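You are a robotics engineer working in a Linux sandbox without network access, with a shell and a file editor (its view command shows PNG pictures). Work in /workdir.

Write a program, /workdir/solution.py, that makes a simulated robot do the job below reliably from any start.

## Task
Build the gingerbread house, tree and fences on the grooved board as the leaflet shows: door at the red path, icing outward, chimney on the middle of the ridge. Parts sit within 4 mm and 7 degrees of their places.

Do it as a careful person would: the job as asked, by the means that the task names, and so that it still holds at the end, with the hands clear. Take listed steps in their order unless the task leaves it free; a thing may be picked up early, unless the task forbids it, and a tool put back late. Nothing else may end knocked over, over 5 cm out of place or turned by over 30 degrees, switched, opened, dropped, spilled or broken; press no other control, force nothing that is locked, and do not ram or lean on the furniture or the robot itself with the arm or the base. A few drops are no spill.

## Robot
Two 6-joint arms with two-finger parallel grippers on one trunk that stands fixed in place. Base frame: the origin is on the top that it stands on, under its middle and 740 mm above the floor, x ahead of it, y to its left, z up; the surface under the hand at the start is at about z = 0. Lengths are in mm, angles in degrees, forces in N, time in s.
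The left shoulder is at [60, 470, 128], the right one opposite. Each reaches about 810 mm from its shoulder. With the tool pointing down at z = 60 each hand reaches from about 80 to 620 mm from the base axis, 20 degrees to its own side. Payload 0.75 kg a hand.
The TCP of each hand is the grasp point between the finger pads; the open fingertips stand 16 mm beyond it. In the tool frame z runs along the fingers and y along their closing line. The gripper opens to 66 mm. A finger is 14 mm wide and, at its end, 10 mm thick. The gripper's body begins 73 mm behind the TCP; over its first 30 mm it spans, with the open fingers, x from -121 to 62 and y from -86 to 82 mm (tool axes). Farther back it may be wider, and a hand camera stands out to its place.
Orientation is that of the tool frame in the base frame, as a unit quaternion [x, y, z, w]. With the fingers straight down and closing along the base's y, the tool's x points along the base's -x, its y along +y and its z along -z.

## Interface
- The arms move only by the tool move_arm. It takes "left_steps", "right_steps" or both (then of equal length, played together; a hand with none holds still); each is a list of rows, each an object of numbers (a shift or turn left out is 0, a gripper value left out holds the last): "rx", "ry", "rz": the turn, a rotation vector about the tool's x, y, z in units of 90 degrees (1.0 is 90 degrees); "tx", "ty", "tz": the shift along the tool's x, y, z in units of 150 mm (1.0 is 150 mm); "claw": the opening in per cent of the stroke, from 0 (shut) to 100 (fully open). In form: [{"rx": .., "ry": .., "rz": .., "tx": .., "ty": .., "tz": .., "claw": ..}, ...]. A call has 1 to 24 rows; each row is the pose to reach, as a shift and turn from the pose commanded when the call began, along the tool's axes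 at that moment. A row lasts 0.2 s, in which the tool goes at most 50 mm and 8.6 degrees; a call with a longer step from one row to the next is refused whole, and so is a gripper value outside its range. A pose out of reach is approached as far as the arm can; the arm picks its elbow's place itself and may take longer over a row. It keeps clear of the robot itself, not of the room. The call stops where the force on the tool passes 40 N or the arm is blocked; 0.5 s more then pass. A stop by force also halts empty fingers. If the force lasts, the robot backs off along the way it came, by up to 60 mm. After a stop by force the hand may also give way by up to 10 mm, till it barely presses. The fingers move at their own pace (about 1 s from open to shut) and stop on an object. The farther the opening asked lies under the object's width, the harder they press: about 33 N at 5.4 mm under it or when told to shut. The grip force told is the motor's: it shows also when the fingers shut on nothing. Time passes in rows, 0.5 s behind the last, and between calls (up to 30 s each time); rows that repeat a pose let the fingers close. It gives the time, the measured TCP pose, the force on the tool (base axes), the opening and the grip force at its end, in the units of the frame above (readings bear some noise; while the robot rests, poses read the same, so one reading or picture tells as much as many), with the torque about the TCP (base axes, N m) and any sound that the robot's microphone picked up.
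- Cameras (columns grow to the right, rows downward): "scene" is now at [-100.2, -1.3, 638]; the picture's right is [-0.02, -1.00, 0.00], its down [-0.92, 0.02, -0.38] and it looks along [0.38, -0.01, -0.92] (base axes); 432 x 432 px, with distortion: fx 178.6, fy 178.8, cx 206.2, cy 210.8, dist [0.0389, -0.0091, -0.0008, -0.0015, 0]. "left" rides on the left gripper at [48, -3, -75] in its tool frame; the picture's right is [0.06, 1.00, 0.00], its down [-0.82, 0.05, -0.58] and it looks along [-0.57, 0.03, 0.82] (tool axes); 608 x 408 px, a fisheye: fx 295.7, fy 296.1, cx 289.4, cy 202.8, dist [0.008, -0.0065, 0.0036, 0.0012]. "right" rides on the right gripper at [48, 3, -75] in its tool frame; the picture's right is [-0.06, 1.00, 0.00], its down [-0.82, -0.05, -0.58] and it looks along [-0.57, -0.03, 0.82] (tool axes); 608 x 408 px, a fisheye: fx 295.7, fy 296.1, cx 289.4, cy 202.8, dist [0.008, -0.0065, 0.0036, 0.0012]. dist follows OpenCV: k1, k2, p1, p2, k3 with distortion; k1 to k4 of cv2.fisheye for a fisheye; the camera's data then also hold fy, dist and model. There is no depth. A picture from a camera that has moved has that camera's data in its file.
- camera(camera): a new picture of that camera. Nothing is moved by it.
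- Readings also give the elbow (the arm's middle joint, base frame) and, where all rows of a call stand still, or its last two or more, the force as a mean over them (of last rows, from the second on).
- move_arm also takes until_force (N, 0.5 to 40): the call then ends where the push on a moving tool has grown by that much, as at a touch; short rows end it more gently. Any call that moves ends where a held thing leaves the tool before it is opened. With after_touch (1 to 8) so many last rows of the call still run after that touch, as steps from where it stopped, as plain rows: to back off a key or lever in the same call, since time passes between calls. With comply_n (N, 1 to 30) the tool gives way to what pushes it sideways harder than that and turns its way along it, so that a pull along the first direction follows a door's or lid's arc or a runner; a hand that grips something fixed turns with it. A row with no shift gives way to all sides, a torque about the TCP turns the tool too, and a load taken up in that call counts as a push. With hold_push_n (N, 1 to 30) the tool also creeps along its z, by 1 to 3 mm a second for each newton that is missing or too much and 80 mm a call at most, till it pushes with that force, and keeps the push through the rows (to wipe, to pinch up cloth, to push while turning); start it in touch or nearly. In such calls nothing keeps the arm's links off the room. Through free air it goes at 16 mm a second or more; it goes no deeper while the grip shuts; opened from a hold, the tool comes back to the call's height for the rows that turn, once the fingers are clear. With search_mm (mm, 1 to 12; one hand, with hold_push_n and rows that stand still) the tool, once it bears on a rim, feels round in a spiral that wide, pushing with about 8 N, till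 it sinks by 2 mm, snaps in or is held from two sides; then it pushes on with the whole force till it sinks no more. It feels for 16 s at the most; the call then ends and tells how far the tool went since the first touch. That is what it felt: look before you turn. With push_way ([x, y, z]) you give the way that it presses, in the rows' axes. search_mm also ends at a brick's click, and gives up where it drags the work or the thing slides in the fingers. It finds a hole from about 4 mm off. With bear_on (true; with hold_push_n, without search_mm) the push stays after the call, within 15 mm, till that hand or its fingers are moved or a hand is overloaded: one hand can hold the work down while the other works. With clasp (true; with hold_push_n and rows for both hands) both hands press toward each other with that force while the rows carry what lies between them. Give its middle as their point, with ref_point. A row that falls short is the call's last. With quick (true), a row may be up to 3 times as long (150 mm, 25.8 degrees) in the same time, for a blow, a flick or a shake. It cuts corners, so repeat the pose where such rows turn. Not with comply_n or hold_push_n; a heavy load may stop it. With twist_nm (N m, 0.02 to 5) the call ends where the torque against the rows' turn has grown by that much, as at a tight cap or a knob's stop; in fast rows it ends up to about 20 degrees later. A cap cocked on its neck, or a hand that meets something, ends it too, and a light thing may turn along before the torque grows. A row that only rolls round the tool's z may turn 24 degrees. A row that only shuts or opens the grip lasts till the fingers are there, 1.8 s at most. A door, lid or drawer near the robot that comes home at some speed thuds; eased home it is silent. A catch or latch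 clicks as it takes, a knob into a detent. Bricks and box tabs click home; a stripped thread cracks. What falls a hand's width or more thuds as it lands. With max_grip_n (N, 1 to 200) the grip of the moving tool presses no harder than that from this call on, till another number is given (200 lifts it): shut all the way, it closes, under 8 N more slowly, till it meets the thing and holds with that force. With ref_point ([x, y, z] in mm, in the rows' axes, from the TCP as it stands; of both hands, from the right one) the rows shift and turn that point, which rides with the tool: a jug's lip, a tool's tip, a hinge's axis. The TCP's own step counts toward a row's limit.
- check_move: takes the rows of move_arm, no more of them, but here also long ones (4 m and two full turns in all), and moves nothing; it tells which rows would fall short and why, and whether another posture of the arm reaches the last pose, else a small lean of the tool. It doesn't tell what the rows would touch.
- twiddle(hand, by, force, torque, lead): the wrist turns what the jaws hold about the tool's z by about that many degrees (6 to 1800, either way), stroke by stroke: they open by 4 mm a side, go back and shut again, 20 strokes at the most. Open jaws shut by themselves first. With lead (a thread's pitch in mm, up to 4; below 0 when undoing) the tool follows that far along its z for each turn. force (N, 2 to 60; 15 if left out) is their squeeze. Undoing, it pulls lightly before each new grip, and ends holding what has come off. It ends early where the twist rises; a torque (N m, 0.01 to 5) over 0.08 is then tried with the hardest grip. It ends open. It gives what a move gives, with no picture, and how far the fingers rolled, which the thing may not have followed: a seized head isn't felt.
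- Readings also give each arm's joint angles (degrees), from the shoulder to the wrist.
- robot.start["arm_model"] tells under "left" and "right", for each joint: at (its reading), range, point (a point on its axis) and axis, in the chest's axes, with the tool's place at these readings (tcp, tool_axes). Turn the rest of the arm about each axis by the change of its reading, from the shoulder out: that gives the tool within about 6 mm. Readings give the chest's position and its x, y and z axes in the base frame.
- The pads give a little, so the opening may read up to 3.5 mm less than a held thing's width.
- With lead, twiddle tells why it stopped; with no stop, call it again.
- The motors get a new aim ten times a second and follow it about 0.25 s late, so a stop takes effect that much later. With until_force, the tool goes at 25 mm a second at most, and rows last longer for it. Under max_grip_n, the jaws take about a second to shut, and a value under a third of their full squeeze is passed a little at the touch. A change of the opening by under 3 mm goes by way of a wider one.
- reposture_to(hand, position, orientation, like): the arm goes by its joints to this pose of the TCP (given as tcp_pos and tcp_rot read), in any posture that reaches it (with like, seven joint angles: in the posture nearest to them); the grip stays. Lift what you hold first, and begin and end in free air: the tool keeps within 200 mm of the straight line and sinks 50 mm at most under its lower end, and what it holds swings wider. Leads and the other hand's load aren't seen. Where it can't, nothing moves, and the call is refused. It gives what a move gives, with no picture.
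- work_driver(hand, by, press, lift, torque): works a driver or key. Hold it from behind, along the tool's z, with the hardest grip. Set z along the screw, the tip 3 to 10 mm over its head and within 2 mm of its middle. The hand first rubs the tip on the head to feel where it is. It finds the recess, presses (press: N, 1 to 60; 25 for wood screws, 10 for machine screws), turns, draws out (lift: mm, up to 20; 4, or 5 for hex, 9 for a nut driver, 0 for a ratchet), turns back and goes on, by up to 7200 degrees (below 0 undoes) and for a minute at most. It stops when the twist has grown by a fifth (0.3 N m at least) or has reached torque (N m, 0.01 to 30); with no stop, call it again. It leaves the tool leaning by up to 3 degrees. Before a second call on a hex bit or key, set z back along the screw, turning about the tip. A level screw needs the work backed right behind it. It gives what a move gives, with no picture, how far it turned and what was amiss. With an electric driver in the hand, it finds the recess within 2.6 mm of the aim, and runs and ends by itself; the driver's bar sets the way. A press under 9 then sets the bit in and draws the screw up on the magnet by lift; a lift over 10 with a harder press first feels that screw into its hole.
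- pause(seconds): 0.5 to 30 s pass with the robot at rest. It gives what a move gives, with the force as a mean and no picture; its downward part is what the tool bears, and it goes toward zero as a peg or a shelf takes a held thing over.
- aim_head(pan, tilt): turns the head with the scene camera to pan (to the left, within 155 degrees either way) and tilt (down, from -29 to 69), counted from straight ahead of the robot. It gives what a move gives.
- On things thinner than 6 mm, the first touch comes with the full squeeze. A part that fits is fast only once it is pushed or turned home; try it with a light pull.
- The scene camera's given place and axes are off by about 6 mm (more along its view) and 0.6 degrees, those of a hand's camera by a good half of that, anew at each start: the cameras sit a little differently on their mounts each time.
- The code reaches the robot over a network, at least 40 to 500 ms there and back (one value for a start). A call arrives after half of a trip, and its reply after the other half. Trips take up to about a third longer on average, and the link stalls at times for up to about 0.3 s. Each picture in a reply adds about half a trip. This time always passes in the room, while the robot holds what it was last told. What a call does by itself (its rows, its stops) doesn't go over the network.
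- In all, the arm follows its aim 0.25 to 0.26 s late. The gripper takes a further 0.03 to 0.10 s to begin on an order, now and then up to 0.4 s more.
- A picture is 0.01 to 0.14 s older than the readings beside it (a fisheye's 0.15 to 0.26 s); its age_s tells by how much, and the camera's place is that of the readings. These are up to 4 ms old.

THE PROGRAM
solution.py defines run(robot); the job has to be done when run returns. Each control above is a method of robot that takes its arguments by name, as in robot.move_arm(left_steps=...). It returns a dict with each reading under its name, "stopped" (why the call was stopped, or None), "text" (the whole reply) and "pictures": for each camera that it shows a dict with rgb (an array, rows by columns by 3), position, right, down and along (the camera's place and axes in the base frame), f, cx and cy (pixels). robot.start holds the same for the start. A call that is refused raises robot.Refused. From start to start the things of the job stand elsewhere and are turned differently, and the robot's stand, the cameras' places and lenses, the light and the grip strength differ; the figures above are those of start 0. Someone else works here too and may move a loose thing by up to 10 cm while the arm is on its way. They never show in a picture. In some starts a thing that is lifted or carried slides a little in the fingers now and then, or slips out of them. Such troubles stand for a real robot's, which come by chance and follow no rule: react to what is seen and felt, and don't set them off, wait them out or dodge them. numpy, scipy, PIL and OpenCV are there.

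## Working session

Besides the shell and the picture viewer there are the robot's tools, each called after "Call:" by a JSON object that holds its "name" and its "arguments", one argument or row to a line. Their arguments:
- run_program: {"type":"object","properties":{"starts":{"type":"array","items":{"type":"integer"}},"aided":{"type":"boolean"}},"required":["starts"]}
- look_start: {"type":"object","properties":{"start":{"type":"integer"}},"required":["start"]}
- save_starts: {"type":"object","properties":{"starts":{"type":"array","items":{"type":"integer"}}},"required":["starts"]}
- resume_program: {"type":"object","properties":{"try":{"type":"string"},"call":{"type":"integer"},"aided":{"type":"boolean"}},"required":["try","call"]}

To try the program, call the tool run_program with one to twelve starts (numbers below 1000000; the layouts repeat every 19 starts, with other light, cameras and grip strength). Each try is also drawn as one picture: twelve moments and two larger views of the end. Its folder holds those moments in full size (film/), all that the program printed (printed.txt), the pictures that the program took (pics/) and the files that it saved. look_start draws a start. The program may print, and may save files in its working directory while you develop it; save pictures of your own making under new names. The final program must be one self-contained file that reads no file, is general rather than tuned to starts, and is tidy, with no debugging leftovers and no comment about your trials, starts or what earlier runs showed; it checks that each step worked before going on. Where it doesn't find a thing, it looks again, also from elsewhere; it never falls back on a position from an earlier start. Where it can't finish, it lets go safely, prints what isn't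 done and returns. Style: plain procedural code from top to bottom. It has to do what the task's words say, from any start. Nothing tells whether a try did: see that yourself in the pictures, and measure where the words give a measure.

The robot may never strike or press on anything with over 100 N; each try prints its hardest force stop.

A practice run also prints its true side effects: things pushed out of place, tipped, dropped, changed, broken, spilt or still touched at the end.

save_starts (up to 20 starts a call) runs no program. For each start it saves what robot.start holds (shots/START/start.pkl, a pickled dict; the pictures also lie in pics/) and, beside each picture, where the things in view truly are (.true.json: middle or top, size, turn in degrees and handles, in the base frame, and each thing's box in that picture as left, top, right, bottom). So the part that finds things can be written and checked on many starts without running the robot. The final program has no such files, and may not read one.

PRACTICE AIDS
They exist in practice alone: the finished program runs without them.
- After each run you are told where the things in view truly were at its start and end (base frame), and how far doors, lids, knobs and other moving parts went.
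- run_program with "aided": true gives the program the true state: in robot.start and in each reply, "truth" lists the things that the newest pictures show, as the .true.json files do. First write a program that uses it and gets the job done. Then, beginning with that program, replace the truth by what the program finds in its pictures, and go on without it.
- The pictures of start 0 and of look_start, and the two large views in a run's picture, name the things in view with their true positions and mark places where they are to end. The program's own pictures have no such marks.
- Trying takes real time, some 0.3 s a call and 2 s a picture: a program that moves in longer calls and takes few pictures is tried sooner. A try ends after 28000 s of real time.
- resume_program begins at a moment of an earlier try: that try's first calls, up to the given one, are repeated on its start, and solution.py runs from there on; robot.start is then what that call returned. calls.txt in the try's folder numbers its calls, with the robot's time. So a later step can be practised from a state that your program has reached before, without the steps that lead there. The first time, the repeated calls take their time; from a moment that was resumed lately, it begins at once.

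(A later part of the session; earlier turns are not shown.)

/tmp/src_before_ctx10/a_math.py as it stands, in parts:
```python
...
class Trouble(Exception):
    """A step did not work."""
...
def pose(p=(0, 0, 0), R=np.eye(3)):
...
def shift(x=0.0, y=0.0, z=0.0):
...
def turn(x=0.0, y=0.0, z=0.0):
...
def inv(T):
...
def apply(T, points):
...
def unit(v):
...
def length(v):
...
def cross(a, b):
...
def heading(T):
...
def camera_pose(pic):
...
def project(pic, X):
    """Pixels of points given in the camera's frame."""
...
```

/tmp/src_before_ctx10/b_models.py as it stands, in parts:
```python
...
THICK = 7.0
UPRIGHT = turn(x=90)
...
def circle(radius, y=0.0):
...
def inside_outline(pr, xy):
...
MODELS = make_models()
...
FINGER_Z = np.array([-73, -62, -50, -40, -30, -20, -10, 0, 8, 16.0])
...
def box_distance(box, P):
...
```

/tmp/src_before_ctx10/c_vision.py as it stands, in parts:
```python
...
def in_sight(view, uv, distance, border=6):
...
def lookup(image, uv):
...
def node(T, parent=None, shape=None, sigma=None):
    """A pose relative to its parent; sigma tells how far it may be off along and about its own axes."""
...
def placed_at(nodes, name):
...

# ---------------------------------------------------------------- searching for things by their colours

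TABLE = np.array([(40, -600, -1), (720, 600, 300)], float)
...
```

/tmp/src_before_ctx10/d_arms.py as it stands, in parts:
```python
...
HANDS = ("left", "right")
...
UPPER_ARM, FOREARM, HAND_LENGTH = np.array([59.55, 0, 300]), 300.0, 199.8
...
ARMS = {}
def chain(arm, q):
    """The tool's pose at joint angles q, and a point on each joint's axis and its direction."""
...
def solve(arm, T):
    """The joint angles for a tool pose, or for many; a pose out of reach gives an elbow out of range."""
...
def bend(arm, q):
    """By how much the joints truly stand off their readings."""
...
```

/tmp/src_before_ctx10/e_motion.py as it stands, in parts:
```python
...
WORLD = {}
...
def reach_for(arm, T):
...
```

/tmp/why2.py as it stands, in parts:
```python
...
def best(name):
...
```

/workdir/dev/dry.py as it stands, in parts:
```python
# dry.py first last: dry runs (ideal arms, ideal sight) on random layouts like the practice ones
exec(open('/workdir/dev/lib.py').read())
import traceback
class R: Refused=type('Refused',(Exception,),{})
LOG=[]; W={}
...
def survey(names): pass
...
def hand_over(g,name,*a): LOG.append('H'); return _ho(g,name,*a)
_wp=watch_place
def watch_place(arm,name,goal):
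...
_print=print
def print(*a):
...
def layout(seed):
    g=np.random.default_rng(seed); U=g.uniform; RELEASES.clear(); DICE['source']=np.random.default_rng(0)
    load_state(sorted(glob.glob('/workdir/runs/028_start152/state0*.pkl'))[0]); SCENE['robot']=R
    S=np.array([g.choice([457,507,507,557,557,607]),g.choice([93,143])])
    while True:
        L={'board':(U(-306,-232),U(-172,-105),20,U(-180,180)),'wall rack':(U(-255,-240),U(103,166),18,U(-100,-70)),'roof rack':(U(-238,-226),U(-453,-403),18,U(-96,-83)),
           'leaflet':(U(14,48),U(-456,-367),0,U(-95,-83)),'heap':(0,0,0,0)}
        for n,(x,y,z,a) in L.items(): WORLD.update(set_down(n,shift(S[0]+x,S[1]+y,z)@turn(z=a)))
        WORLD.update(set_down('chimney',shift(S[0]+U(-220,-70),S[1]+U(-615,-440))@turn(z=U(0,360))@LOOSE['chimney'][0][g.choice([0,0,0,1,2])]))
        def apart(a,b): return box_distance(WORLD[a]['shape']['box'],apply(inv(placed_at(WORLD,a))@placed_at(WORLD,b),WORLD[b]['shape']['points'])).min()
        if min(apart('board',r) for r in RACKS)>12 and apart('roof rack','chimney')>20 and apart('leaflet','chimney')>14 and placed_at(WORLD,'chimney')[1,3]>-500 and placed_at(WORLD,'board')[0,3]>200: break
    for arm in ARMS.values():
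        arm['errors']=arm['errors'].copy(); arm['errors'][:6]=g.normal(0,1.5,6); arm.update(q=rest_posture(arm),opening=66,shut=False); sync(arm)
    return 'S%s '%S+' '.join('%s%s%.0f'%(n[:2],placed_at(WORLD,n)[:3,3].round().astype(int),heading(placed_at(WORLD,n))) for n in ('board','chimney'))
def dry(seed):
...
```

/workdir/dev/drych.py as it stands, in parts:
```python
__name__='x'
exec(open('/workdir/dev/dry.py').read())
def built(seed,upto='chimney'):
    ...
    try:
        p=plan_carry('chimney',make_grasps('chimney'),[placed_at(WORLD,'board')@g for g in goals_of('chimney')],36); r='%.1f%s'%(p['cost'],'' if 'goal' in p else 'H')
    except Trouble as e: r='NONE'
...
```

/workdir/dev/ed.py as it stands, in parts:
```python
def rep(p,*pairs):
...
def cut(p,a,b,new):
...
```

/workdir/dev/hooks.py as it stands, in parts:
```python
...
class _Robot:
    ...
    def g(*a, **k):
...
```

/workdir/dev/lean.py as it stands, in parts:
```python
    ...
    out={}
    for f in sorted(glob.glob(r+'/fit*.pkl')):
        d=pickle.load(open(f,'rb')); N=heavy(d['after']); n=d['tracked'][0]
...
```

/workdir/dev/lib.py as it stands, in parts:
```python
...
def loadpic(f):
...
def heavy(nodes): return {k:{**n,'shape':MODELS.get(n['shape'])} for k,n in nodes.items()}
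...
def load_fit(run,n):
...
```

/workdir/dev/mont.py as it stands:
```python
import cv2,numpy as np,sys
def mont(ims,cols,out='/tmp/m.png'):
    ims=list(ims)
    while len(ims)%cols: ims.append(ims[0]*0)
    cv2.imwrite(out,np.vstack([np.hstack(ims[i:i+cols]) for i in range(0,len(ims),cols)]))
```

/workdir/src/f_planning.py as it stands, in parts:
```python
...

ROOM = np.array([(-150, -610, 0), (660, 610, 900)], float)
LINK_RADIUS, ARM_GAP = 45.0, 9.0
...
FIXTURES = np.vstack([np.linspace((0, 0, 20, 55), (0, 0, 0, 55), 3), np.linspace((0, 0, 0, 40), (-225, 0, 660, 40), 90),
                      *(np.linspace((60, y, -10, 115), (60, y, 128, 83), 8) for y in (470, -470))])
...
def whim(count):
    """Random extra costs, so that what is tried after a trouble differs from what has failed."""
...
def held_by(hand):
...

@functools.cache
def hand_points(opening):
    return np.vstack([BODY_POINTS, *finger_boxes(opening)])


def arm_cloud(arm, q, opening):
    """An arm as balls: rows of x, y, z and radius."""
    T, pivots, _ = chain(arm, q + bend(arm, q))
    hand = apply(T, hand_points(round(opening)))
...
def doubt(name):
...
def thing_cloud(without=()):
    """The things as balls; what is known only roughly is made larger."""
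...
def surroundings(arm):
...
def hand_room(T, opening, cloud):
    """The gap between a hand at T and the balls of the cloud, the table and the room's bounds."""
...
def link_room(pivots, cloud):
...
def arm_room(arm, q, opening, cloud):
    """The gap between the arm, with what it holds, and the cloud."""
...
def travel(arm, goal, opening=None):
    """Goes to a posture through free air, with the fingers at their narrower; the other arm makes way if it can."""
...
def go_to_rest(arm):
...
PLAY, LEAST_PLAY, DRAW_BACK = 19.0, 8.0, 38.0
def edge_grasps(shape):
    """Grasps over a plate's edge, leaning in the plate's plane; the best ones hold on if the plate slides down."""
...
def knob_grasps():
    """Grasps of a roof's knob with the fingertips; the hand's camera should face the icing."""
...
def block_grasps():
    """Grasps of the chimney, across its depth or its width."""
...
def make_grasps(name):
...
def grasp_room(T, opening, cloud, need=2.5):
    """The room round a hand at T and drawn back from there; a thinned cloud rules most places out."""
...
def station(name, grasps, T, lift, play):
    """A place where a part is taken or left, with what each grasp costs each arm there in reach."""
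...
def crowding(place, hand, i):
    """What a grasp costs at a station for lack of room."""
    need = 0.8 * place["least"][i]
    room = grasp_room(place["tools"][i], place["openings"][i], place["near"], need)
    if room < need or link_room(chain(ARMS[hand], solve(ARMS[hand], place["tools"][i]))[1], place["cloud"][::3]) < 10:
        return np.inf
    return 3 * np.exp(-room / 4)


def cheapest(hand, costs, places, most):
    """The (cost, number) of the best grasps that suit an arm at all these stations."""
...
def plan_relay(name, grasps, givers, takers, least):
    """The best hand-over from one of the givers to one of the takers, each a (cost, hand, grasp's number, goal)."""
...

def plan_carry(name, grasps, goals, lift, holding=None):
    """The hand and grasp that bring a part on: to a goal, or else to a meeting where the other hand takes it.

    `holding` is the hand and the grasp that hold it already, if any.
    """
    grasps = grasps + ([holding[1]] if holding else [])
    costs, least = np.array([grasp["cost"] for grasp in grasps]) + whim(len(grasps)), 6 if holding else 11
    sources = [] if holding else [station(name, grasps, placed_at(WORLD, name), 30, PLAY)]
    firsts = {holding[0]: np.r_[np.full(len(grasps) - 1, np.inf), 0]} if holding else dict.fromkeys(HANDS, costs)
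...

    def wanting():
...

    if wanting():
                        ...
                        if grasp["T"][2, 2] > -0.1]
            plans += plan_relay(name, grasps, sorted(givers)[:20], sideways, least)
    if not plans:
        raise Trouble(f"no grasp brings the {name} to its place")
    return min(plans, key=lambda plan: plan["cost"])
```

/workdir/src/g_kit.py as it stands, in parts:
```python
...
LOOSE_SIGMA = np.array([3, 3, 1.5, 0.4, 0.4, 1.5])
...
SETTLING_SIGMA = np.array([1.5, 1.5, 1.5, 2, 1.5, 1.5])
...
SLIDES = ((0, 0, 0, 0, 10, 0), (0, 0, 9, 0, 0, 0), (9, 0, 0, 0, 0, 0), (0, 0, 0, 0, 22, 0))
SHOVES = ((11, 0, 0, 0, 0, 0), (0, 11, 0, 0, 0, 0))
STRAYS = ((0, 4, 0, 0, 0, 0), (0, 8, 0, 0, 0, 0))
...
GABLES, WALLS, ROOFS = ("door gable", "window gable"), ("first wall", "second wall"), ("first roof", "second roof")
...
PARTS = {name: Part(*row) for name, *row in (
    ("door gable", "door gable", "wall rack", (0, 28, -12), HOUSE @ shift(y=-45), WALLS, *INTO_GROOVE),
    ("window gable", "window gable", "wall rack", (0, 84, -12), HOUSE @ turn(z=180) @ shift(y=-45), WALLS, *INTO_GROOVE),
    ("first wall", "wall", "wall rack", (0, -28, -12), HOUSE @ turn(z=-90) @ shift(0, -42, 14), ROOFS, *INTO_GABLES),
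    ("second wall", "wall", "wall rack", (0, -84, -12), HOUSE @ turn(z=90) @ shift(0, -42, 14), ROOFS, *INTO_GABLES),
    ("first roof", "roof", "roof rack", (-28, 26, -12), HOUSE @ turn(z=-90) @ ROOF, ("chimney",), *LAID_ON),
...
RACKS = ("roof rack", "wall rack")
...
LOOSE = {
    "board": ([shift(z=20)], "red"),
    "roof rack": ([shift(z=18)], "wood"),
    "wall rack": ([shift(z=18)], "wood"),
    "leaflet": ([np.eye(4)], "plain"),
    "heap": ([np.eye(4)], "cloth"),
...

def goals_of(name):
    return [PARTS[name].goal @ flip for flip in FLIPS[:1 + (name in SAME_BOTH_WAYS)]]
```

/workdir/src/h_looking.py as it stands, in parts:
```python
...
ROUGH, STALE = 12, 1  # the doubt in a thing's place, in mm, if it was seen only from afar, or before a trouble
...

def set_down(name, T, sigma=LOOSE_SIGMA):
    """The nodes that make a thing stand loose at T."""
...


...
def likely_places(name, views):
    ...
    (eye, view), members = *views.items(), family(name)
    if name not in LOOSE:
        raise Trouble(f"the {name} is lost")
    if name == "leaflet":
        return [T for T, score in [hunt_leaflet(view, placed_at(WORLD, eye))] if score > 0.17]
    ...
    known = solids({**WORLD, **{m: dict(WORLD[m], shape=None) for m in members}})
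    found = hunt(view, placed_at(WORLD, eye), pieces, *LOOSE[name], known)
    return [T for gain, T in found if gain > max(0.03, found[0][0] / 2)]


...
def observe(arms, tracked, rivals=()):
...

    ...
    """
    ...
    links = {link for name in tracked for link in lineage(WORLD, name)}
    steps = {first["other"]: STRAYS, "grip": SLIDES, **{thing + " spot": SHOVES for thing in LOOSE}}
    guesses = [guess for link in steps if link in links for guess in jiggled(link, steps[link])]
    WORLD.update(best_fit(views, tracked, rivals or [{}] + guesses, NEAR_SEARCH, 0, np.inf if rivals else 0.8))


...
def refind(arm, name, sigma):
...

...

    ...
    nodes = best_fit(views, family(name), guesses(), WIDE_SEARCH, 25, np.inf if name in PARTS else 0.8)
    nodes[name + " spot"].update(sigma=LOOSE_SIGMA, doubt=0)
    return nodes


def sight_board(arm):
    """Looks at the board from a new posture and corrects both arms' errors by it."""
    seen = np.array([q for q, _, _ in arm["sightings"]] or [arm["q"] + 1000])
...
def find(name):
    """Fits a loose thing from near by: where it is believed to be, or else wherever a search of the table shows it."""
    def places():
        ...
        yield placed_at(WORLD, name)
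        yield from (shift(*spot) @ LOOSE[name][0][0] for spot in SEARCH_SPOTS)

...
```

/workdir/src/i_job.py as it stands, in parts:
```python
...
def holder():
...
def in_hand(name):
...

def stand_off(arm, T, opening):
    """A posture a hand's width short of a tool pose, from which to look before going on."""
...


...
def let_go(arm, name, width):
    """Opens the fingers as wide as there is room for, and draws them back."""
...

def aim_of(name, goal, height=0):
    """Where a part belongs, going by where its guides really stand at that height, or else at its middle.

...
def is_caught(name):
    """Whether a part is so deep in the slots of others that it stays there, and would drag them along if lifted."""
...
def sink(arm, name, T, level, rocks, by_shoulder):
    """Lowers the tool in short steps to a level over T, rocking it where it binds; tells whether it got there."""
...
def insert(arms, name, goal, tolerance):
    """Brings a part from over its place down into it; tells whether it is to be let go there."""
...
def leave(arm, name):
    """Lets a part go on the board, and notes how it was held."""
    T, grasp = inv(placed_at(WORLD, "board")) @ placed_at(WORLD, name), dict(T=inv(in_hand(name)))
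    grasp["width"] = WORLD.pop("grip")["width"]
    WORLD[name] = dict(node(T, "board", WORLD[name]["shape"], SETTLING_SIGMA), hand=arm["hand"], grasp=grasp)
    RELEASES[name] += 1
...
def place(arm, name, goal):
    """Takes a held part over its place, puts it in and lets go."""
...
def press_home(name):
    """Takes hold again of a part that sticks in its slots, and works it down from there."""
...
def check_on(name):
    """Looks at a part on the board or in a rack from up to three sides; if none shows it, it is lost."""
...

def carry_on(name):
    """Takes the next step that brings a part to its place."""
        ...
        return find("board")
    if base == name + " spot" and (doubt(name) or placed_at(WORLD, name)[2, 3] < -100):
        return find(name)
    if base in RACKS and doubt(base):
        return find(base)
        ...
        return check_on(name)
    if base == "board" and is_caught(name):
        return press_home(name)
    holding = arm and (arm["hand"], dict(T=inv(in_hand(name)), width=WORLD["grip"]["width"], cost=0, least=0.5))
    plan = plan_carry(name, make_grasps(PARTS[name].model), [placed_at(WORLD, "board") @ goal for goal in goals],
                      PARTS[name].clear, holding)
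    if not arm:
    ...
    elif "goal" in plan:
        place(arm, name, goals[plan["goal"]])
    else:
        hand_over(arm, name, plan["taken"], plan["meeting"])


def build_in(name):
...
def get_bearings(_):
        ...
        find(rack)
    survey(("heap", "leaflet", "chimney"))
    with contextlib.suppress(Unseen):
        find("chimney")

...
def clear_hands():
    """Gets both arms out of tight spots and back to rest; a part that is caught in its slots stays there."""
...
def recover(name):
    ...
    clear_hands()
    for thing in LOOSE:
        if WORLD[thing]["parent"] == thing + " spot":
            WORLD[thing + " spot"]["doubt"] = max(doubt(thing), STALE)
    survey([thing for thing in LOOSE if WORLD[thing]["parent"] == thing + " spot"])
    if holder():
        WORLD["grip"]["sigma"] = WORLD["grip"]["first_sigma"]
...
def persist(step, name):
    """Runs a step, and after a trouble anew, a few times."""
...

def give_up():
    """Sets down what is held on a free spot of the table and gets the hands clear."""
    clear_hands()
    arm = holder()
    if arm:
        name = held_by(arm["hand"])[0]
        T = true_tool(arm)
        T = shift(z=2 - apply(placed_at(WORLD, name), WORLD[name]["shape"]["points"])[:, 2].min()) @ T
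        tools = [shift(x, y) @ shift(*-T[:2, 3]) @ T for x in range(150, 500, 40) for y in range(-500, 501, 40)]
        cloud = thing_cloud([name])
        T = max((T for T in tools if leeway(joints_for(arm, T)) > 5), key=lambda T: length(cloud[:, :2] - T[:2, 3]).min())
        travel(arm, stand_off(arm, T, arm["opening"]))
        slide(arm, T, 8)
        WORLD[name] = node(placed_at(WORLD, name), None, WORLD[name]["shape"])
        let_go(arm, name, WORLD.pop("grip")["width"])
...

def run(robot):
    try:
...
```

```bash
cd /workdir && python3 - <<'E'
exec(open('dev/ed.py').read())
rep('src/f_planning.py',
'''def plan_carry(name, grasps, goals, lift, holding=None):
    """The hand and grasp that bring a part on: to a goal, or else to a meeting where the other hand takes it.
''','''def free_spots(name, stances):
    """Poses in which a part could be left on the table, those with more room round them first."""
    cloud, middle = thing_cloud([name]), WORLD[name]["shape"]["box"].mean(0)
    spots = np.array(list(itertools.product(range(170, 500, 50), range(-500, 501, 50))))
    rooms = np.array([(length(cloud[:, :2] - spot) - cloud[:, 3]).min() for spot in spots])
    for i in np.argsort(20 * whim(len(spots)) - rooms):
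        for stance, angle in itertools.product(stances if rooms[i] > 55 else (), range(0, 360, 45)):
            yield shift(*spots[i]) @ turn(z=angle) @ shift(*-apply(stance, middle)[:2]) @ stance


def plan_stopover(name, grasps, hand, costs, targets):
    """A pose on the table in which a part held by the last grasp can be left, to be taken anew for its place."""
    for T in free_spots(name, LOOSE[name][0]):
        if cheapest(hand, np.zeros(1), [station(name, grasps[-1:], T, 30, PLAY)], 1):
            stop = station(name, grasps, T, 30, PLAY)
            if any(cheapest(taker, costs, [target, stop], 1) for taker in HANDS for _, target in targets):
                return [dict(cost=0, hand=hand, grasp=grasps[-1], stopover=T)]
    return []


def plan_carry(name, grasps, goals, lift, holding=None):
    """The hand and grasp that bring a part on: to a goal, or else to a meeting with the other hand or a stopover.
''',
'''            plans += plan_relay(name, grasps, sorted(givers)[:20], sideways, least)
''','''            plans += plan_relay(name, grasps, sorted(givers)[:20], sideways, least)
        if takers and not plans and name in LOOSE:
            picks = [dict(cost=cost, hand=hand, grasp=grasps[i]) for cost, hand, i, _ in givers]
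            plans = plan_stopover(name, grasps, holding[0], costs, targets) if holding else picks
''')
rep('src/i_job.py',
'''def aim_of(name, goal, height=0):''','''def set_aside(arm, name, T):
    """Puts a held part down on the table."""
    tool = T @ inv(in_hand(name))
    go_to_rest(ARMS[arm["other"]])
    travel(arm, stand_off(arm, shift(z=30) @ tool, arm["opening"]))
    travel(arm, reach_for(arm, shift(z=30) @ tool))
    sink(arm, name, tool, -1, 0, False)
    WORLD.update(set_down(name, T))
    WORLD[name + " spot"]["doubt"] = STALE
    let_go(arm, name, WORLD.pop("grip")["width"])


def aim_of(name, goal, height=0):''',
'''        place(arm, name, goals[plan["goal"]])
''','''        place(arm, name, goals[plan["goal"]])
    elif "stopover" in plan:
        set_aside(arm, name, plan["stopover"])
''')
cut('src/i_job.py','def give_up():','def run(robot)','''def give_up():
    """Sets down what is held on a free spot of the table and gets the hands clear."""
    clear_hands()
    arm = holder()
    for name in held_by("grip"):
        stance = pose(R=placed_at(WORLD, name)[:3, :3])
        stance[2, 3] = -apply(stance, WORLD[name]["shape"]["points"])[:, 2].min()
        for T in free_spots(name, [stance]):
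            if cheapest(arm["hand"], np.zeros(1), [station(name, [present_grasp(name)], T, 30, PLAY)], 1):
                set_aside(arm, name, T)
                return clear_hands()


''')
rep('src/i_job.py',
'''    holding = arm and (arm["hand"], dict(T=inv(in_hand(name)), width=WORLD["grip"]["width"], cost=0, least=0.5))
    plan = plan_carry(name, make_grasps(PARTS[name].model), [placed_at(WORLD, "board") @ goal for goal in goals],
                      PARTS[name].clear, holding)''',
'''    plan = plan_carry(name, make_grasps(PARTS[name].model), [placed_at(WORLD, "board") @ goal for goal in goals],
                      PARTS[name].clear, arm and (arm["hand"], present_grasp(name)))''',
'''def stand_off(arm, T, opening):''','''def present_grasp(name):
    return dict(T=inv(in_hand(name)), width=WORLD["grip"]["width"], cost=0, least=0.5)


def stand_off(arm, T, opening):''',
'''    T, grasp = inv(placed_at(WORLD, "board")) @ placed_at(WORLD, name), dict(T=inv(in_hand(name)))
    grasp["width"] = WORLD.pop("grip")["width"]
''','''    T, grasp = inv(placed_at(WORLD, "board")) @ placed_at(WORLD, name), present_grasp(name)
    del WORLD["grip"]
''')
rep('dev/dry.py',"        if min(apart('board',r)","        far=max(min(length(apply(placed_at(WORLD,'board')@p.goal,(0,0,30))[:2]-a['shoulder'][:2]) for a in ARMS.values()) for p in PARTS.values())\n        if far<565 and min(apart('board',r)",
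"_wp=watch_place","_sa=set_aside\ndef set_aside(a,n,T): LOG.append('aside %s %.0f'%(T[:3,3].round(),heading(T))); return _sa(a,n,T)\n_wp=watch_place")
E
tail -n +16 /tmp/dry1.log | cut -c1-300
cat > /tmp/ch2.py <<'E'
exec(open('/workdir/dev/drych.py').read())
for seed in range(int(sys.argv[1]),int(sys.argv[2])):
    s=built(seed); t=time.time(); LOG.clear()
    try: persist(build_in,'chimney'); r='ok'
    except Trouble as e: r='FAIL'
    if LOG: _print(seed,s,r,LOG,'%.0fs'%(time.time()-t),flush=True)
E
export OMP_NUM_THREADS=1 OPENBLAS_NUM_THREADS=1; timeout 550 python3 /tmp/ch2.py 0 60 | cut -c1-330
```

```text
12 S[557  93] bo[265 -71  20]-3 ch[ 369 -497   18]-130 ok ['aside [ 251. -519.   18.] 45'] 53s
35 S[457  93] bo[224 -73  20]-9 ch[ 244 -486   11]-94 ok ['no grasp brings the chimney to its place<plan_carry<carry_on<build_in<persist', 'H'] 44s
42 S[457 143] bo[223  25  20]101 ch[ 277 -448   18]172 ok ['aside [ 296. -500.   18.] 180'] 21s
```

```bash
cd /workdir && pgrep -af dry.py; wc -l /tmp/dry1.log; tail -n +15 /tmp/dry1.log | cut -c1-300
```

```text
21 /tmp/dry1.log
18 S[607  93] bo[367 -59  20]14 ch[ 506 -405    0]-75 ok H3 95s []
19 S[557  93] bo[268 -60  20]162 ch[ 396 -492    0]38 ok H5 223s []
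20 S[607  93] bo[301 -57  20]-148 ch[ 400 -497   18]136 ok H9 185s []
21 S[507 143] bo[223 -12  20]5 ch[ 370 -412    0]132 ok H0 95s []
22 S[557  93] bo[268 -33  20]72 ch[ 407 -483    0]68 ok H4 144s []
23 S[457 143] bo[208  36  20]6 ch[ 238 -465    0]-155 ok H1 85s []
24 S[507  93] bo[234 -59  20]86 ch[ 386 -487    0]27 ok H4 109s []
```

```bash
cd /workdir; pgrep -af 'dry|ch2'; tail -n +22 /tmp/dry1.log | cut -c1-300; grep -n 'def free_spots\|def plan_stopover\|def set_aside\|def present_grasp' src/*.py
```

```text
25 S[557  93] bo[280 -54  20]175 ch[ 366 -456    0]21 ok H5 126s []
26 S[607  93] bo[341 -40  20]-162 ch[ 401 -466   11]92 ok H10 130s []
27 S[457 143] bo[215  10  20]-146 ch[ 317 -458    0]-36 FAIL second wall Trouble('giving up after 6 attempts') H0 32s [('there is no free way for the left arm<travel<grip<grip<pick', 6)]
28 S[557 143] bo[316 -20  20]19 ch[ 476 -442    0]-17 ok H0 84s []
29 S[607  93] bo[353 -66  20]160 ch[ 446 -472    0]127 FAIL first fence Trouble('giving up after 6 attempts') H6 119s [('no grasp brings the first fence to its place<plan_carry<carry_on<build_in<persist', 6)]
src/f_planning.py:359:def free_spots(name, stances):
src/f_planning.py:369:def plan_stopover(name, grasps, hand, costs, targets):
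src/i_job.py:17:def present_grasp(name):
src/i_job.py:118:def set_aside(arm, name, T):
```

```bash
cd /workdir && export OMP_NUM_THREADS=1 OPENBLAS_NUM_THREADS=1; nohup python3 dev/dry.py 30 70 > /tmp/dry2.log 2>&1 &
cd /workdir && cat > /tmp/why.py <<'E'
exec(open('/workdir/dev/drych.py').read())
seed=int(sys.argv[1]); name=sys.argv[2]
s=built(seed,name); _print(s,placed_at(WORLD,name)[:3,3],placed_at(WORLD,'wall rack')[:3,3],heading(placed_at(WORLD,'wall rack')))
_pc,_fw=plan_carry,find_way
def find_way(arm,goal,margin):
    r=_fw(arm,goal,margin); c=surroundings(arm); T,piv,_=chain(arm,goal+bend(arm,goal))
    _print('   way',arm['hand'],arm['q'].round(),goal.round(),margin,r and len(r),'rooms',round(arm_room(arm,arm['q'],arm['opening'],c),1),round(hand_room(T,arm['opening'],c),1),round(hand_room(T,arm['opening'],FIXTURES),1),round(link_room(piv,c),1),T[:3,3]); return r
def plan_carry(*a):
    p=_pc(*a); _print(p['hand'],round(p['cost'],1),p['grasp']['T'][:3,3],p['grasp']['T'][:3,2],p['grasp']['T'][:3,0],*([p['taken']['T'][:3,3],p['taken']['T'][:3,2],p['taken']['T'][:3,0]] if 'taken' in p else [])); return p
build_in(name)
E
export OMP_NUM_THREADS=1 OPENBLAS_NUM_THREADS=1; python3 /tmp/why.py 27 "second wall" 2>&1 | grep -v '^  File\|^    [a-z~^]\|^     ' | cut -c1-220
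```

```text
S[457 143] bo[215  10  20]-146 ch[ 317 -458    0]-36 [125.44 289.51   6.  ] [209.44 288.61  18.  ] -90.61412018143167
left 2.5 [-0.    0.   35.41] [ 0.  0. -1.] [-1.  0. -0.]
   way left [ 18. -23.  95.  -0. 108.  18.] [ 70. -24. 145.   1.  61. -21.] 22 None rooms 65.0 12.4 48.2 -8.7 [125.44 289.51  85.8 ]
   way left [ 18. -23.  95.  -0. 108.  18.] [ 70. -24. 145.   1.  61. -21.] 11.0 None rooms 65.0 12.4 48.2 -8.7 [125.44 289.51  85.8 ]
   way right [ 18. -23.  95.  -0. 108.  18.] [ 18. -23.  95.  -0. 108.  18.] 15 1 rooms 65.0 65.0 65.0 67.0 [ 258.46 -397.68  320.8 ]
   way left [ 18. -23.  95.  -0. 108.  18.] [ 70. -24. 145.   1.  61. -21.] 11.0 None rooms 65.0 12.4 48.2 -8.7 [125.44 289.51  85.8 ]
Traceback (most recent call last):
x.Trouble: there is no free way for the left arm
```

```bash
cd /workdir && cat > /tmp/w3.py <<'E'
exec(open('/workdir/dev/drych.py').read())
built(27,'second wall'); arm=ARMS['left']; q=np.array([70.,-24,145,1,61,-21]); T,p,_=chain(arm,q+bend(arm,q)); c=surroundings(arm)
upper=p[2]-p[1]; crook=p[2]-UPPER_ARM[0]*unit(cross(cross(upper,p[4]-p[2]),upper)); _print(p,crook,arm['errors'][:6])
for a,b in ((.35*p[1]+.65*p[2],p[2]),(p[2],p[4])):
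    al=((c[:,:3]-a)@(b-a)/length(b-a)**2).clip(0,1); d=length(c[:,:3]-a-al[:,None]*(b-a))-c[:,3]-45; _print(d.min(),c[d.argmin()])
E
python3 /tmp/w3.py; rm -f /tmp/m.png; python3 - <<'E'
import cv2,glob
im=cv2.imread('/workdir/runs/028_start152/film.png'); print(im.shape); 
fs=sorted(glob.glob('/workdir/runs/028_start152/film/*')); print(fs[:3],len(fs)); 
h=im.shape[0]; cv2.imwrite('/tmp/m.png',im[int(h*0.55):])
E
```

```text
[[ 60.2  470.1  128.2 ]
 [ 60.2  470.1  128.2 ]
 [ 36.19 537.82 425.49]
 [ 94.95 372.11 330.16]
 [124.33 289.26 282.5 ]
 [123.5  290.65 182.51]] [ 16.84 592.37 411.51] [ 0.47 -0.82 -2.06 -0.78  1.43  0.12]
71.00556859838093 [ 60. 470. 128.  83.]
99.26321802700357 [ 60. 470. 128.  83.]
(1000, 1280, 3)
['/workdir/runs/028_start152/film/00_0s.png', '/workdir/runs/028_start152/film/01_46s.png', '/workdir/runs/028_start152/film/02_112s.png'] 12
```

View /tmp/m.png

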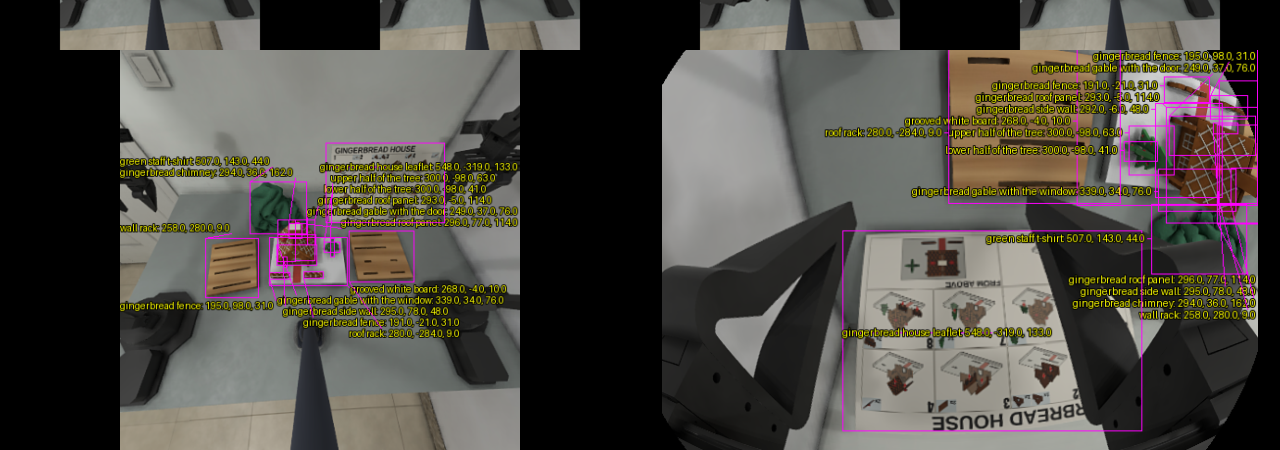

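```bash
cd /workdir && rm -f /tmp/m.png && python3 - <<'E'
import cv2,numpy as np
ims=[cv2.resize(cv2.imread(f'/workdir/shots/{s}/pics/000_scene.png'),(320,320),interpolation=cv2.INTER_AREA) for s in (1,2,6,8,12,14,17,18)]
cv2.imwrite('/tmp/m.png',np.vstack([np.hstack(ims[:4]),np.hstack(ims[4:])]))
E
```

```text
(no output)
```

View /tmp/m.png

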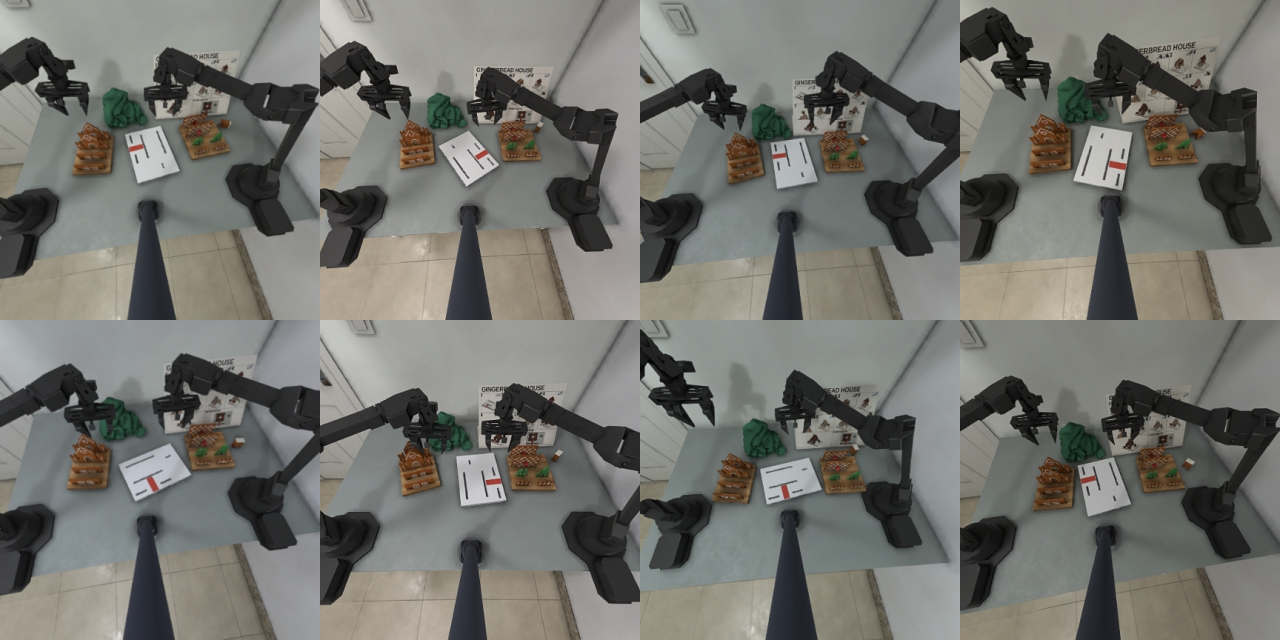

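```bash
cd /workdir && rm -f /tmp/m.png && cat > /tmp/r.py <<'E'
exec(open('/workdir/dev/lib.py').read())
ims=[]
for s in (17,12):
    p=loadpic(f'shots/{s}/pics/000_scene.png'); C=camera_pose(p)
    x,y=np.meshgrid(np.arange(900,-100,-3.),np.arange(900,-900,-3.),indexing='ij'); uv=project(p,apply(inv(C),np.stack([x,y,0*x],-1))).astype('f4')
    im=cv2.remap(p['rgb'][:,:,::-1].copy(),uv[...,0],uv[...,1],cv2.INTER_LINEAR)
    for X in (500,600,700,800): cv2.line(im,(0,(900-X)//3),(30,(900-X)//3),(0,0,255)); cv2.putText(im,str(X),(32,(900-X)//3+4),0,.35,(0,0,255))
    for Y in (-800,-700,-600,600,700): cv2.line(im,((900-Y)//3,300),((900-Y)//3,333),(0,0,255)); cv2.putText(im,str(Y),((900-Y)//3-14,296),0,.33,(0,0,255))
    ims.append(im)
cv2.imwrite('/tmp/m.png',np.hstack(ims))
E
python3 /tmp/r.py
```

```text
(no output)
```

View /tmp/m.png

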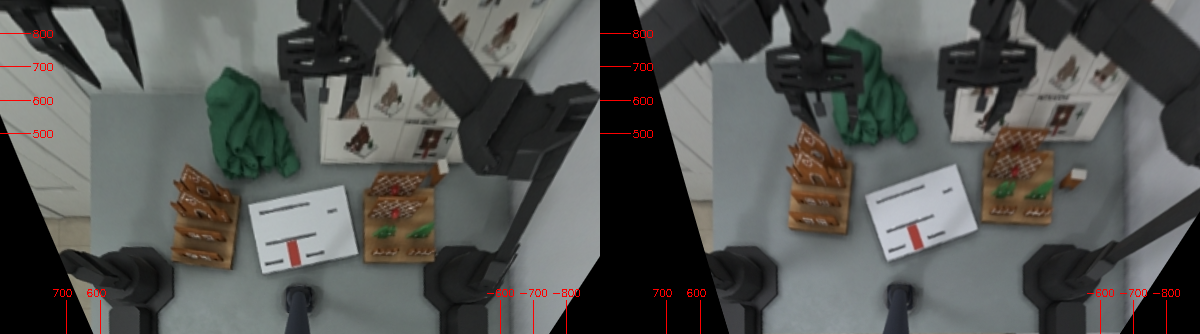

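```bash
cd /workdir && pkill -f dry.py; cut -c1-260 /tmp/dry2.log; python3 - <<'E'
exec(open('dev/ed.py').read())
rep('src/f_planning.py',
'ROOM = np.array([(-150, -610, 0), (660, 610, 900)], float)','ROOM = np.array([(-150, -610, 0), (600, 700, 900)], float)',
'''    need = 0.8 * place["least"][i]
    room = grasp_room(place["tools"][i], place["openings"][i], place["near"], need)
    if room < need or link_room(chain(ARMS[hand], solve(ARMS[hand], place["tools"][i]))[1], place["cloud"][::3]) < 10:
        return np.inf
''','''    arm, T, need = ARMS[hand], place["tools"][i], 0.8 * place["least"][i]
    room = grasp_room(T, place["openings"][i], place["near"], need)
    pivots = (chain(arm, solve(arm, T @ shift(z=-back)))[1] for back in (0, DRAW_BACK))
    if room < need or any(link_room(points, place["cloud"][::3]) < 10 for points in pivots):
        return np.inf
''')
rep('src/i_job.py',
'''    survey(("heap", "leaflet", "chimney"))
''','''    survey(("heap", "leaflet", "chimney"))
    ROOM[1, 0] = max(ROOM[1, 0], placed_at(WORLD, "leaflet")[0, 3] + 100)  # the wall is behind the leaflet
''')
rep('dev/dry.py',"    for arm in ARMS.values():\n        arm['errors']=","    ROOM[1,0]=max(600,placed_at(WORLD,'leaflet')[0,3]+100)\n    for arm in ARMS.values():\n        arm['errors']=")
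E
export OMP_NUM_THREADS=1 OPENBLAS_NUM_THREADS=1; nohup python3 dev/dry.py 27 50 > /tmp/dry2.log 2>&1 &
cd /workdir; rm -f /tmp/m.png; ls shots/0/pics; python3 - <<'E'
import cv2,numpy as np,glob
fs=sorted(glob.glob('/workdir/runs/005*/pics/*.png')); print(len(fs),fs[:3])
E
```

```text
000_left.json
000_left.png
000_left.true.json
000_right.json
000_right.png
000_right.true.json
000_scene.json
000_scene.png
000_scene.true.json
0 []
```

```bash
cd /workdir; cat /tmp/dry2.log | cut -c1-250; rm -f /tmp/m.png; cat > /tmp/r.py <<'E'
exec(open('/workdir/dev/lib.py').read())
import re
r='runs/028_start152'; best={}
for f in sorted(glob.glob(r+'/fit*.pkl')):
    d=pickle.load(open(f,'rb')); N=heavy(d['after']); name=d['tracked'][0]
    if name not in PARTS or N[name]['parent']!='grip': continue
    for i,c in enumerate(d['calls']):
        e=(inv(placed_at(N,name))@placed_at(N,c))[:3,3]-N[name]['shape']['box'].mean(0); k=(PARTS[name].model,bool(e[1]<0)); sc=abs(unit(e)[1])
        if sc>best.get(k,(0.4,))[0]: best[k]=(sc,int(f[-7:-4]),i,name)
ims=[]
for k,(sc,n,i,name) in sorted(best.items()):
    d=load_fit(r,n); c,v=list(d['views'].items())[i]; N=d['after']; b=N[name]['shape']['box']; m=b.mean(0); h=max(np.ptp(b,axis=0))*.6
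    x,z=np.meshgrid(np.linspace(-h,h,180),np.linspace(h,-h,180)); uv=project(v['pic'],apply(inv(placed_at(N,c))@placed_at(N,name),np.stack([x,0*x+(-3.5 if k[1] else 3.5),z+m[2]],-1))).astype('f4')
    im=cv2.remap(v['pic']['rgb'][:,:,::-1].copy(),uv[...,0],uv[...,1],cv2.INTER_CUBIC); cv2.putText(im,k[0]+(' front' if k[1] else ' back'),(2,12),0,.4,(0,255,255)); ims.append(im)
while len(ims)%7: ims.append(ims[0]*0)
cv2.imwrite('/tmp/m.png',np.vstack([np.hstack(ims[i:i+7]) for i in range(0,len(ims),7)]))
E
python3 /tmp/r.py
```

```text
(no output)
```

View /tmp/m.png

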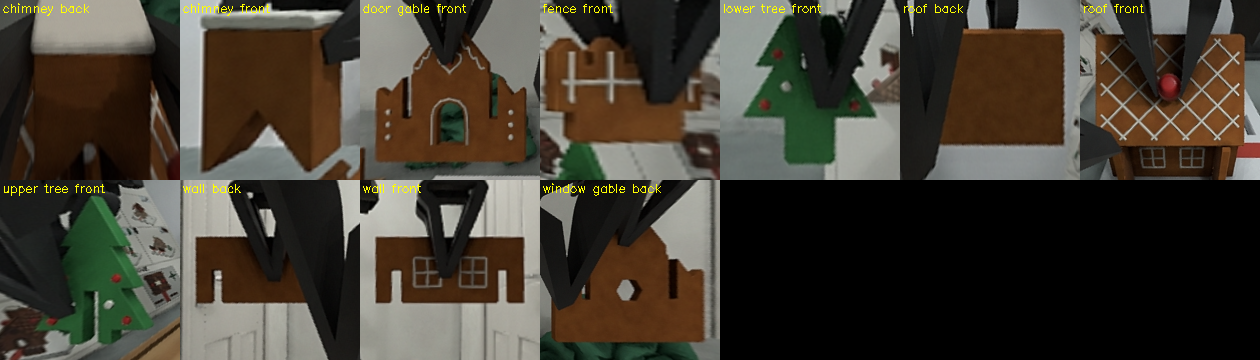

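```bash
cd /workdir && rm -f /tmp/m.png; sed -i -e "s#^r='runs/028_start152'; best={}#best={}#" -e "s#for f in sorted(glob.glob(r+'/fit\*.pkl')):#for f in sorted(glob.glob('runs/028*/fit*.pkl')):#" -e "s#if name not in PARTS or#if name not in PARTS or not ('tree' in name or 'fence' in name or 'window' in name) or#" -e "s#best\[k\]=(sc,int(f\[-7:-4\]),i,name)#best[k]=(sc,int(f[-7:-4]),i,name,f[:-11])#" -e "s#for k,(sc,n,i,name) in#for k,(sc,n,i,name,r) in#" -e 's#%7#%8#; s#i+7#i+8#; s#len(ims),7#len(ims),8#' /tmp/r.py; python3 /tmp/r.py
```

```text
(no output)
```

View /tmp/m.png

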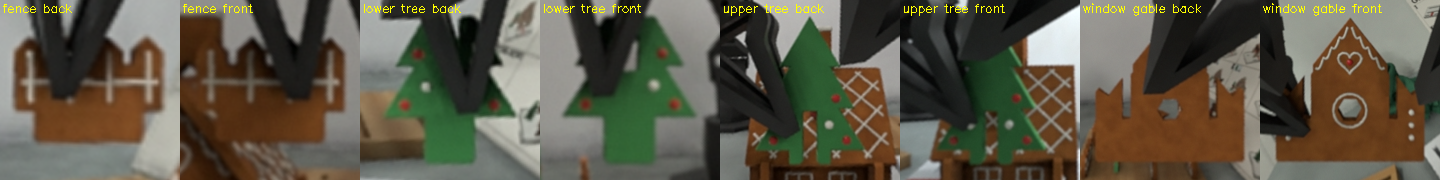

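```bash
cd /workdir && cp -r src /tmp/src_before_flat && python3 - <<'E'
exec(open('dev/ed.py').read())
rep('src/g_kit.py',
'''}


def goals_of(name):''','''}
# How a dropped plate may lie: on the table, or on the board or a rack.
FLAT = [shift(z=level + THICK / 2) @ turn(x=-90) for level in (0, 19)]
# Where the fingertips can take a flat plate by two edges: the middle's height, the closing line's turn, the width.
EDGE_HOLDS = {"door gable": (7.6, 90, 15.3), "window gable": (17.5, 90, 38.5), "wall": (27.9, 90, 55.8),
              "fence": (3, 0, 50), "lower tree": (10, 0, 24), "upper tree": (-2, 0, 24)}


def stances_of(name):
    return LOOSE.get(name, (FLAT, WORLD[name]["shape"]["prisms"][0]["colour"]))


def goals_of(name):''')
rep('src/f_planning.py',
'''@functools.cache
def make_grasps(name):
    shape = MODELS[name]
    grasps = block_grasps() if name == "chimney" else edge_grasps(shape)
    if name == "roof":
        grasps = knob_grasps() + [dict(grasp, cost=grasp["cost"] + 5) for grasp in grasps]
    return grasps
''','''def flat_grasps(height, angle, width):
    """Grasps of a plate that lies on either face, with the fingertips just over what it lies on."""
    return [dict(T=side @ shift(0, THICK / 2 - spare, height) @ turn(x=-90) @ turn(z=90 + angle) @ flip @ turn(y=tilt)
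                 @ shift(z=-FINGER_Z[-1]), width=width, cost=spare + abs(tilt) / 10, least=0.5)
            for side in FLIPS for flip in FLIPS for spare in (1, 2, 3, 4) for tilt in (0, 15, -15)]


@functools.cache
def make_grasps(name, lying):
    grasps = block_grasps() if name == "chimney" else edge_grasps(MODELS[name])
    if name == "roof":
        return knob_grasps() + [dict(grasp, cost=grasp["cost"] + 5) for grasp in grasps]
    return grasps + (flat_grasps(*EDGE_HOLDS[name]) if lying and name in EDGE_HOLDS else [])
''')
rep('src/c_vision.py',
'''# ---------------------------------------------------------------- searching for things by their colours
''','''def shows_icing(view, camera, shape, T):
    """Whether the face that a gingerbread plate at T turns to the camera has anything on it."""
    slab, to_camera = shape["prisms"][0], inv(camera) @ T @ UPRIGHT
    xy = np.array(list(itertools.product(*map(np.arange, slab["low"][:2], slab["high"][:2]))))
    xy = xy[np.all([inside_outline(slab, xy + step) for step in circle(4)], 0)]
    X = apply(to_camera, np.insert(xy, 2, np.sign(inv(to_camera)[2, 3]) * THICK / 2, 1))
    uv = project(view["pic"], X)
    return (lookup(view["maps"]["ginger"], uv[None])[0] < 0.5)[in_sight(view, uv, length(X))].sum() > 0.025 * len(uv)


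# ---------------------------------------------------------------- searching for things by their colours
''')
rep('src/h_looking.py',
'''    if name not in LOOSE:
        raise Trouble(f"the {name} is lost")
''','',
'pieces, *LOOSE[name], known)','pieces, *stances_of(name), known)',
'''    steps = {first["other"]: STRAYS, "grip": SLIDES, **{thing + " spot": SHOVES for thing in LOOSE}}
''','''    steps = {first["other"]: STRAYS, "grip": SLIDES, **{thing + " spot": SHOVES for thing in loose_things()}}
''',
'''def set_down(name, T, sigma=LOOSE_SIGMA):''','''def loose_things():
    return [name for name, n in WORLD.items() if n["parent"] == name + " spot"]


def set_down(name, T, sigma=LOOSE_SIGMA):''',
'''    nodes[name + " spot"].update(sigma=LOOSE_SIGMA, doubt=0)
''','''    nodes[name + " spot"].update(sigma=LOOSE_SIGMA, doubt=0)
    if name in GABLES + WALLS:
        (eye, view), T = *views.items(), placed_at(nodes, name)
        if shows_icing(view, placed_at(nodes, eye), nodes[name]["shape"], T) != (T[2, 1] < 0):
            nodes[name]["T"] = nodes[name]["T"] @ FLIPS[1]
''',
'shift(*spot) @ LOOSE[name][0][0] for','shift(*spot) @ stances_of(name)[0][0] for')
rep('src/i_job.py',
'''def carry_on(name):''','''def seek(name):
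    """Looks for a lost part: in its place, in its rack, and then all over the table."""
    part = PARTS[name]
    for base, T in [("board", part.goal)] + ([(part.rack, shift(*part.slot))] if part.rack else []):
        if doubt(base):
            find(base)
        WORLD[name] = node(T, base, WORLD[name]["shape"], 2 * SETTLING_SIGMA)
        check_on(name)
        if "home" in WORLD[name]:
            return
    find(name)


def carry_on(name):''',
'''    if base == name + " spot" and (doubt(name) or placed_at(WORLD, name)[2, 3] < -100):
        return find(name)
''','''    if placed_at(WORLD, name)[2, 3] < -100 and base not in RACKS:
        return seek(name)
    if name in loose_things() and doubt(name):
        return find(name)
''',
'''    if base == "board" and is_caught(name):
        return press_home(name)
    plan = plan_carry(name, make_grasps(PARTS[name].model), [placed_at(WORLD, "board") @ goal for goal in goals],
                      PARTS[name].clear, arm and (arm["hand"], present_grasp(name)))''',
'''    if "grasp" in WORLD[name] and is_caught(name):
        return press_home(name)
    plan = plan_carry(name, make_grasps(PARTS[name].model, name in loose_things()),
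                      [placed_at(WORLD, "board") @ goal for goal in goals], PARTS[name].clear,
                      arm and (arm["hand"], present_grasp(name)))''',
'''    for thing in LOOSE:
        if WORLD[thing]["parent"] == thing + " spot":
            WORLD[thing + " spot"]["doubt"] = max(doubt(thing), STALE)
    survey([thing for thing in LOOSE if WORLD[thing]["parent"] == thing + " spot"])
''','''    for thing in loose_things():
        WORLD[thing + " spot"]["doubt"] = max(doubt(thing), STALE)
    survey([thing for thing in LOOSE if thing in loose_things()])
''')
E
sed -i "s/make_grasps('chimney')/make_grasps('chimney',True)/" dev/drych.py
cat > /tmp/fl.py <<'E'
exec(open('/workdir/dev/drych.py').read())
_pc=plan_carry
def plan_carry(*a):
    p=_pc(*a); LOG.append('%s%.0f/w%.0f'%(p['hand'][0],p['cost'],p['grasp']['width'])); return p
for seed in range(int(sys.argv[1]),int(sys.argv[2])):
  for name in ('door gable','window gable','first wall','first roof','lower tree','upper tree','second fence'):
    s=built(seed,name); t=time.time(); LOG.clear(); g=np.random.default_rng(seed+len(name))
    for k in range(300):
        WORLD.update(set_down(name,shift(g.uniform(120,480),g.uniform(-400,450))@turn(z=g.uniform(0,360))@FLAT[0]@FLIPS[g.integers(2)*(name!='first roof')]))
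        c=thing_cloud([name])
        if (box_distance(WORLD[name]['shape']['box'],apply(inv(placed_at(WORLD,name)),c[:,:3]))-c[:,3]).min()>8: break
    p=apply(placed_at(WORLD,name),WORLD[name]['shape']['box'].mean(0)).round()
    ATTEMPTS=3
    try: persist(build_in,name); r='ok'
    except Trouble as e: r='FAIL'
    _print(seed,name,p,r,' '.join(l[:22] for l in LOG),'%.0fs'%(time.time()-t),flush=True)
E
export OMP_NUM_THREADS=1 OPENBLAS_NUM_THREADS=1; timeout 550 python3 /tmp/fl.py 0 3 2>&1 | cut -c1-230;  cat /tmp/dry2.log | cut -c1-250
```

```text
0 door gable [ 121. -129.    4.] ok r4/w15 r3/w15 H l1/w7 14s
0 window gable [  80. -195.    4.] ok r5/w38 r4/w38 H l1/w7 11s
0 first wall [ 146. -284.    4.] ok r7/w56 r6/w56 H l4/w7 H r1/w7 15s
0 first roof [ 127. -283.   12.] ok r6/w18 r2/w18 6s
0 lower tree [ 139. -283.    4.] ok r6/w24 r5/w24 H l2/w7 14s
0 upper tree [ 131. -283.    4.] ok r7/w24 r6/w24 H l1/w7 13s
0 second fence [194. 284.   4.] FAIL no grasp brings the se no grasp brings the se no grasp brings the se 12s
1 door gable [472. 365.   4.] ok l4/w15 l3/w15 H r1/w7 17s
1 window gable [496. 353.   4.] ok l4/w38 l3/w38 H r1/w7 18s
1 first wall [449. 385.   4.] ok l7/w56 l6/w56 H r4/w7 H l1/w7 15s
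1 first roof [433. 375.  12.] ok l5/w18 l2/w18 10s
1 lower tree [443. 381.   4.] ok l6/w24 l5/w24 H r1/w7 16s
1 upper tree [436. 377.   4.] ok l7/w24 l6/w24 H r1/w7 15s
1 second fence [454. 336.   4.] ok l7/w50 l6/w50 H r1/w7 16s
2 door gable [508. 435.   4.] ok l4/w15 l3/w15 H r1/w7 13s
2 window gable [ 104. -133.    4.] ok r4/w38 r3/w38 H l1/w7 16s
2 first wall [480. 405.   4.] ok l7/w56 l6/w56 H r8/w7 H l2/w7 43s
2 first roof [492. 418.  12.] ok l5/w18 l2/w18 13s
2 lower tree [485. 410.   4.] ok l8/w24 l7/w24 H r1/w7 15s
2 upper tree [490. 416.   4.] ok l7/w24 l6/w24 H r8/w7 H l2/w7 15s
2 second fence [167. 148.   4.] ok l8/w50 l7/w50 H r1/w7 14s
27 S[457 143] bo[215  10  20]-146 ch[ 317 -458    0]-36 ok H1 116s []
28 S[557 143] bo[316 -20  20]19 ch[ 476 -442    0]-17 ok H0 88s []
29 S[607  93] bo[302 -27  20]8 ch[ 507 -474    0]-147 ok H0 79s []
```

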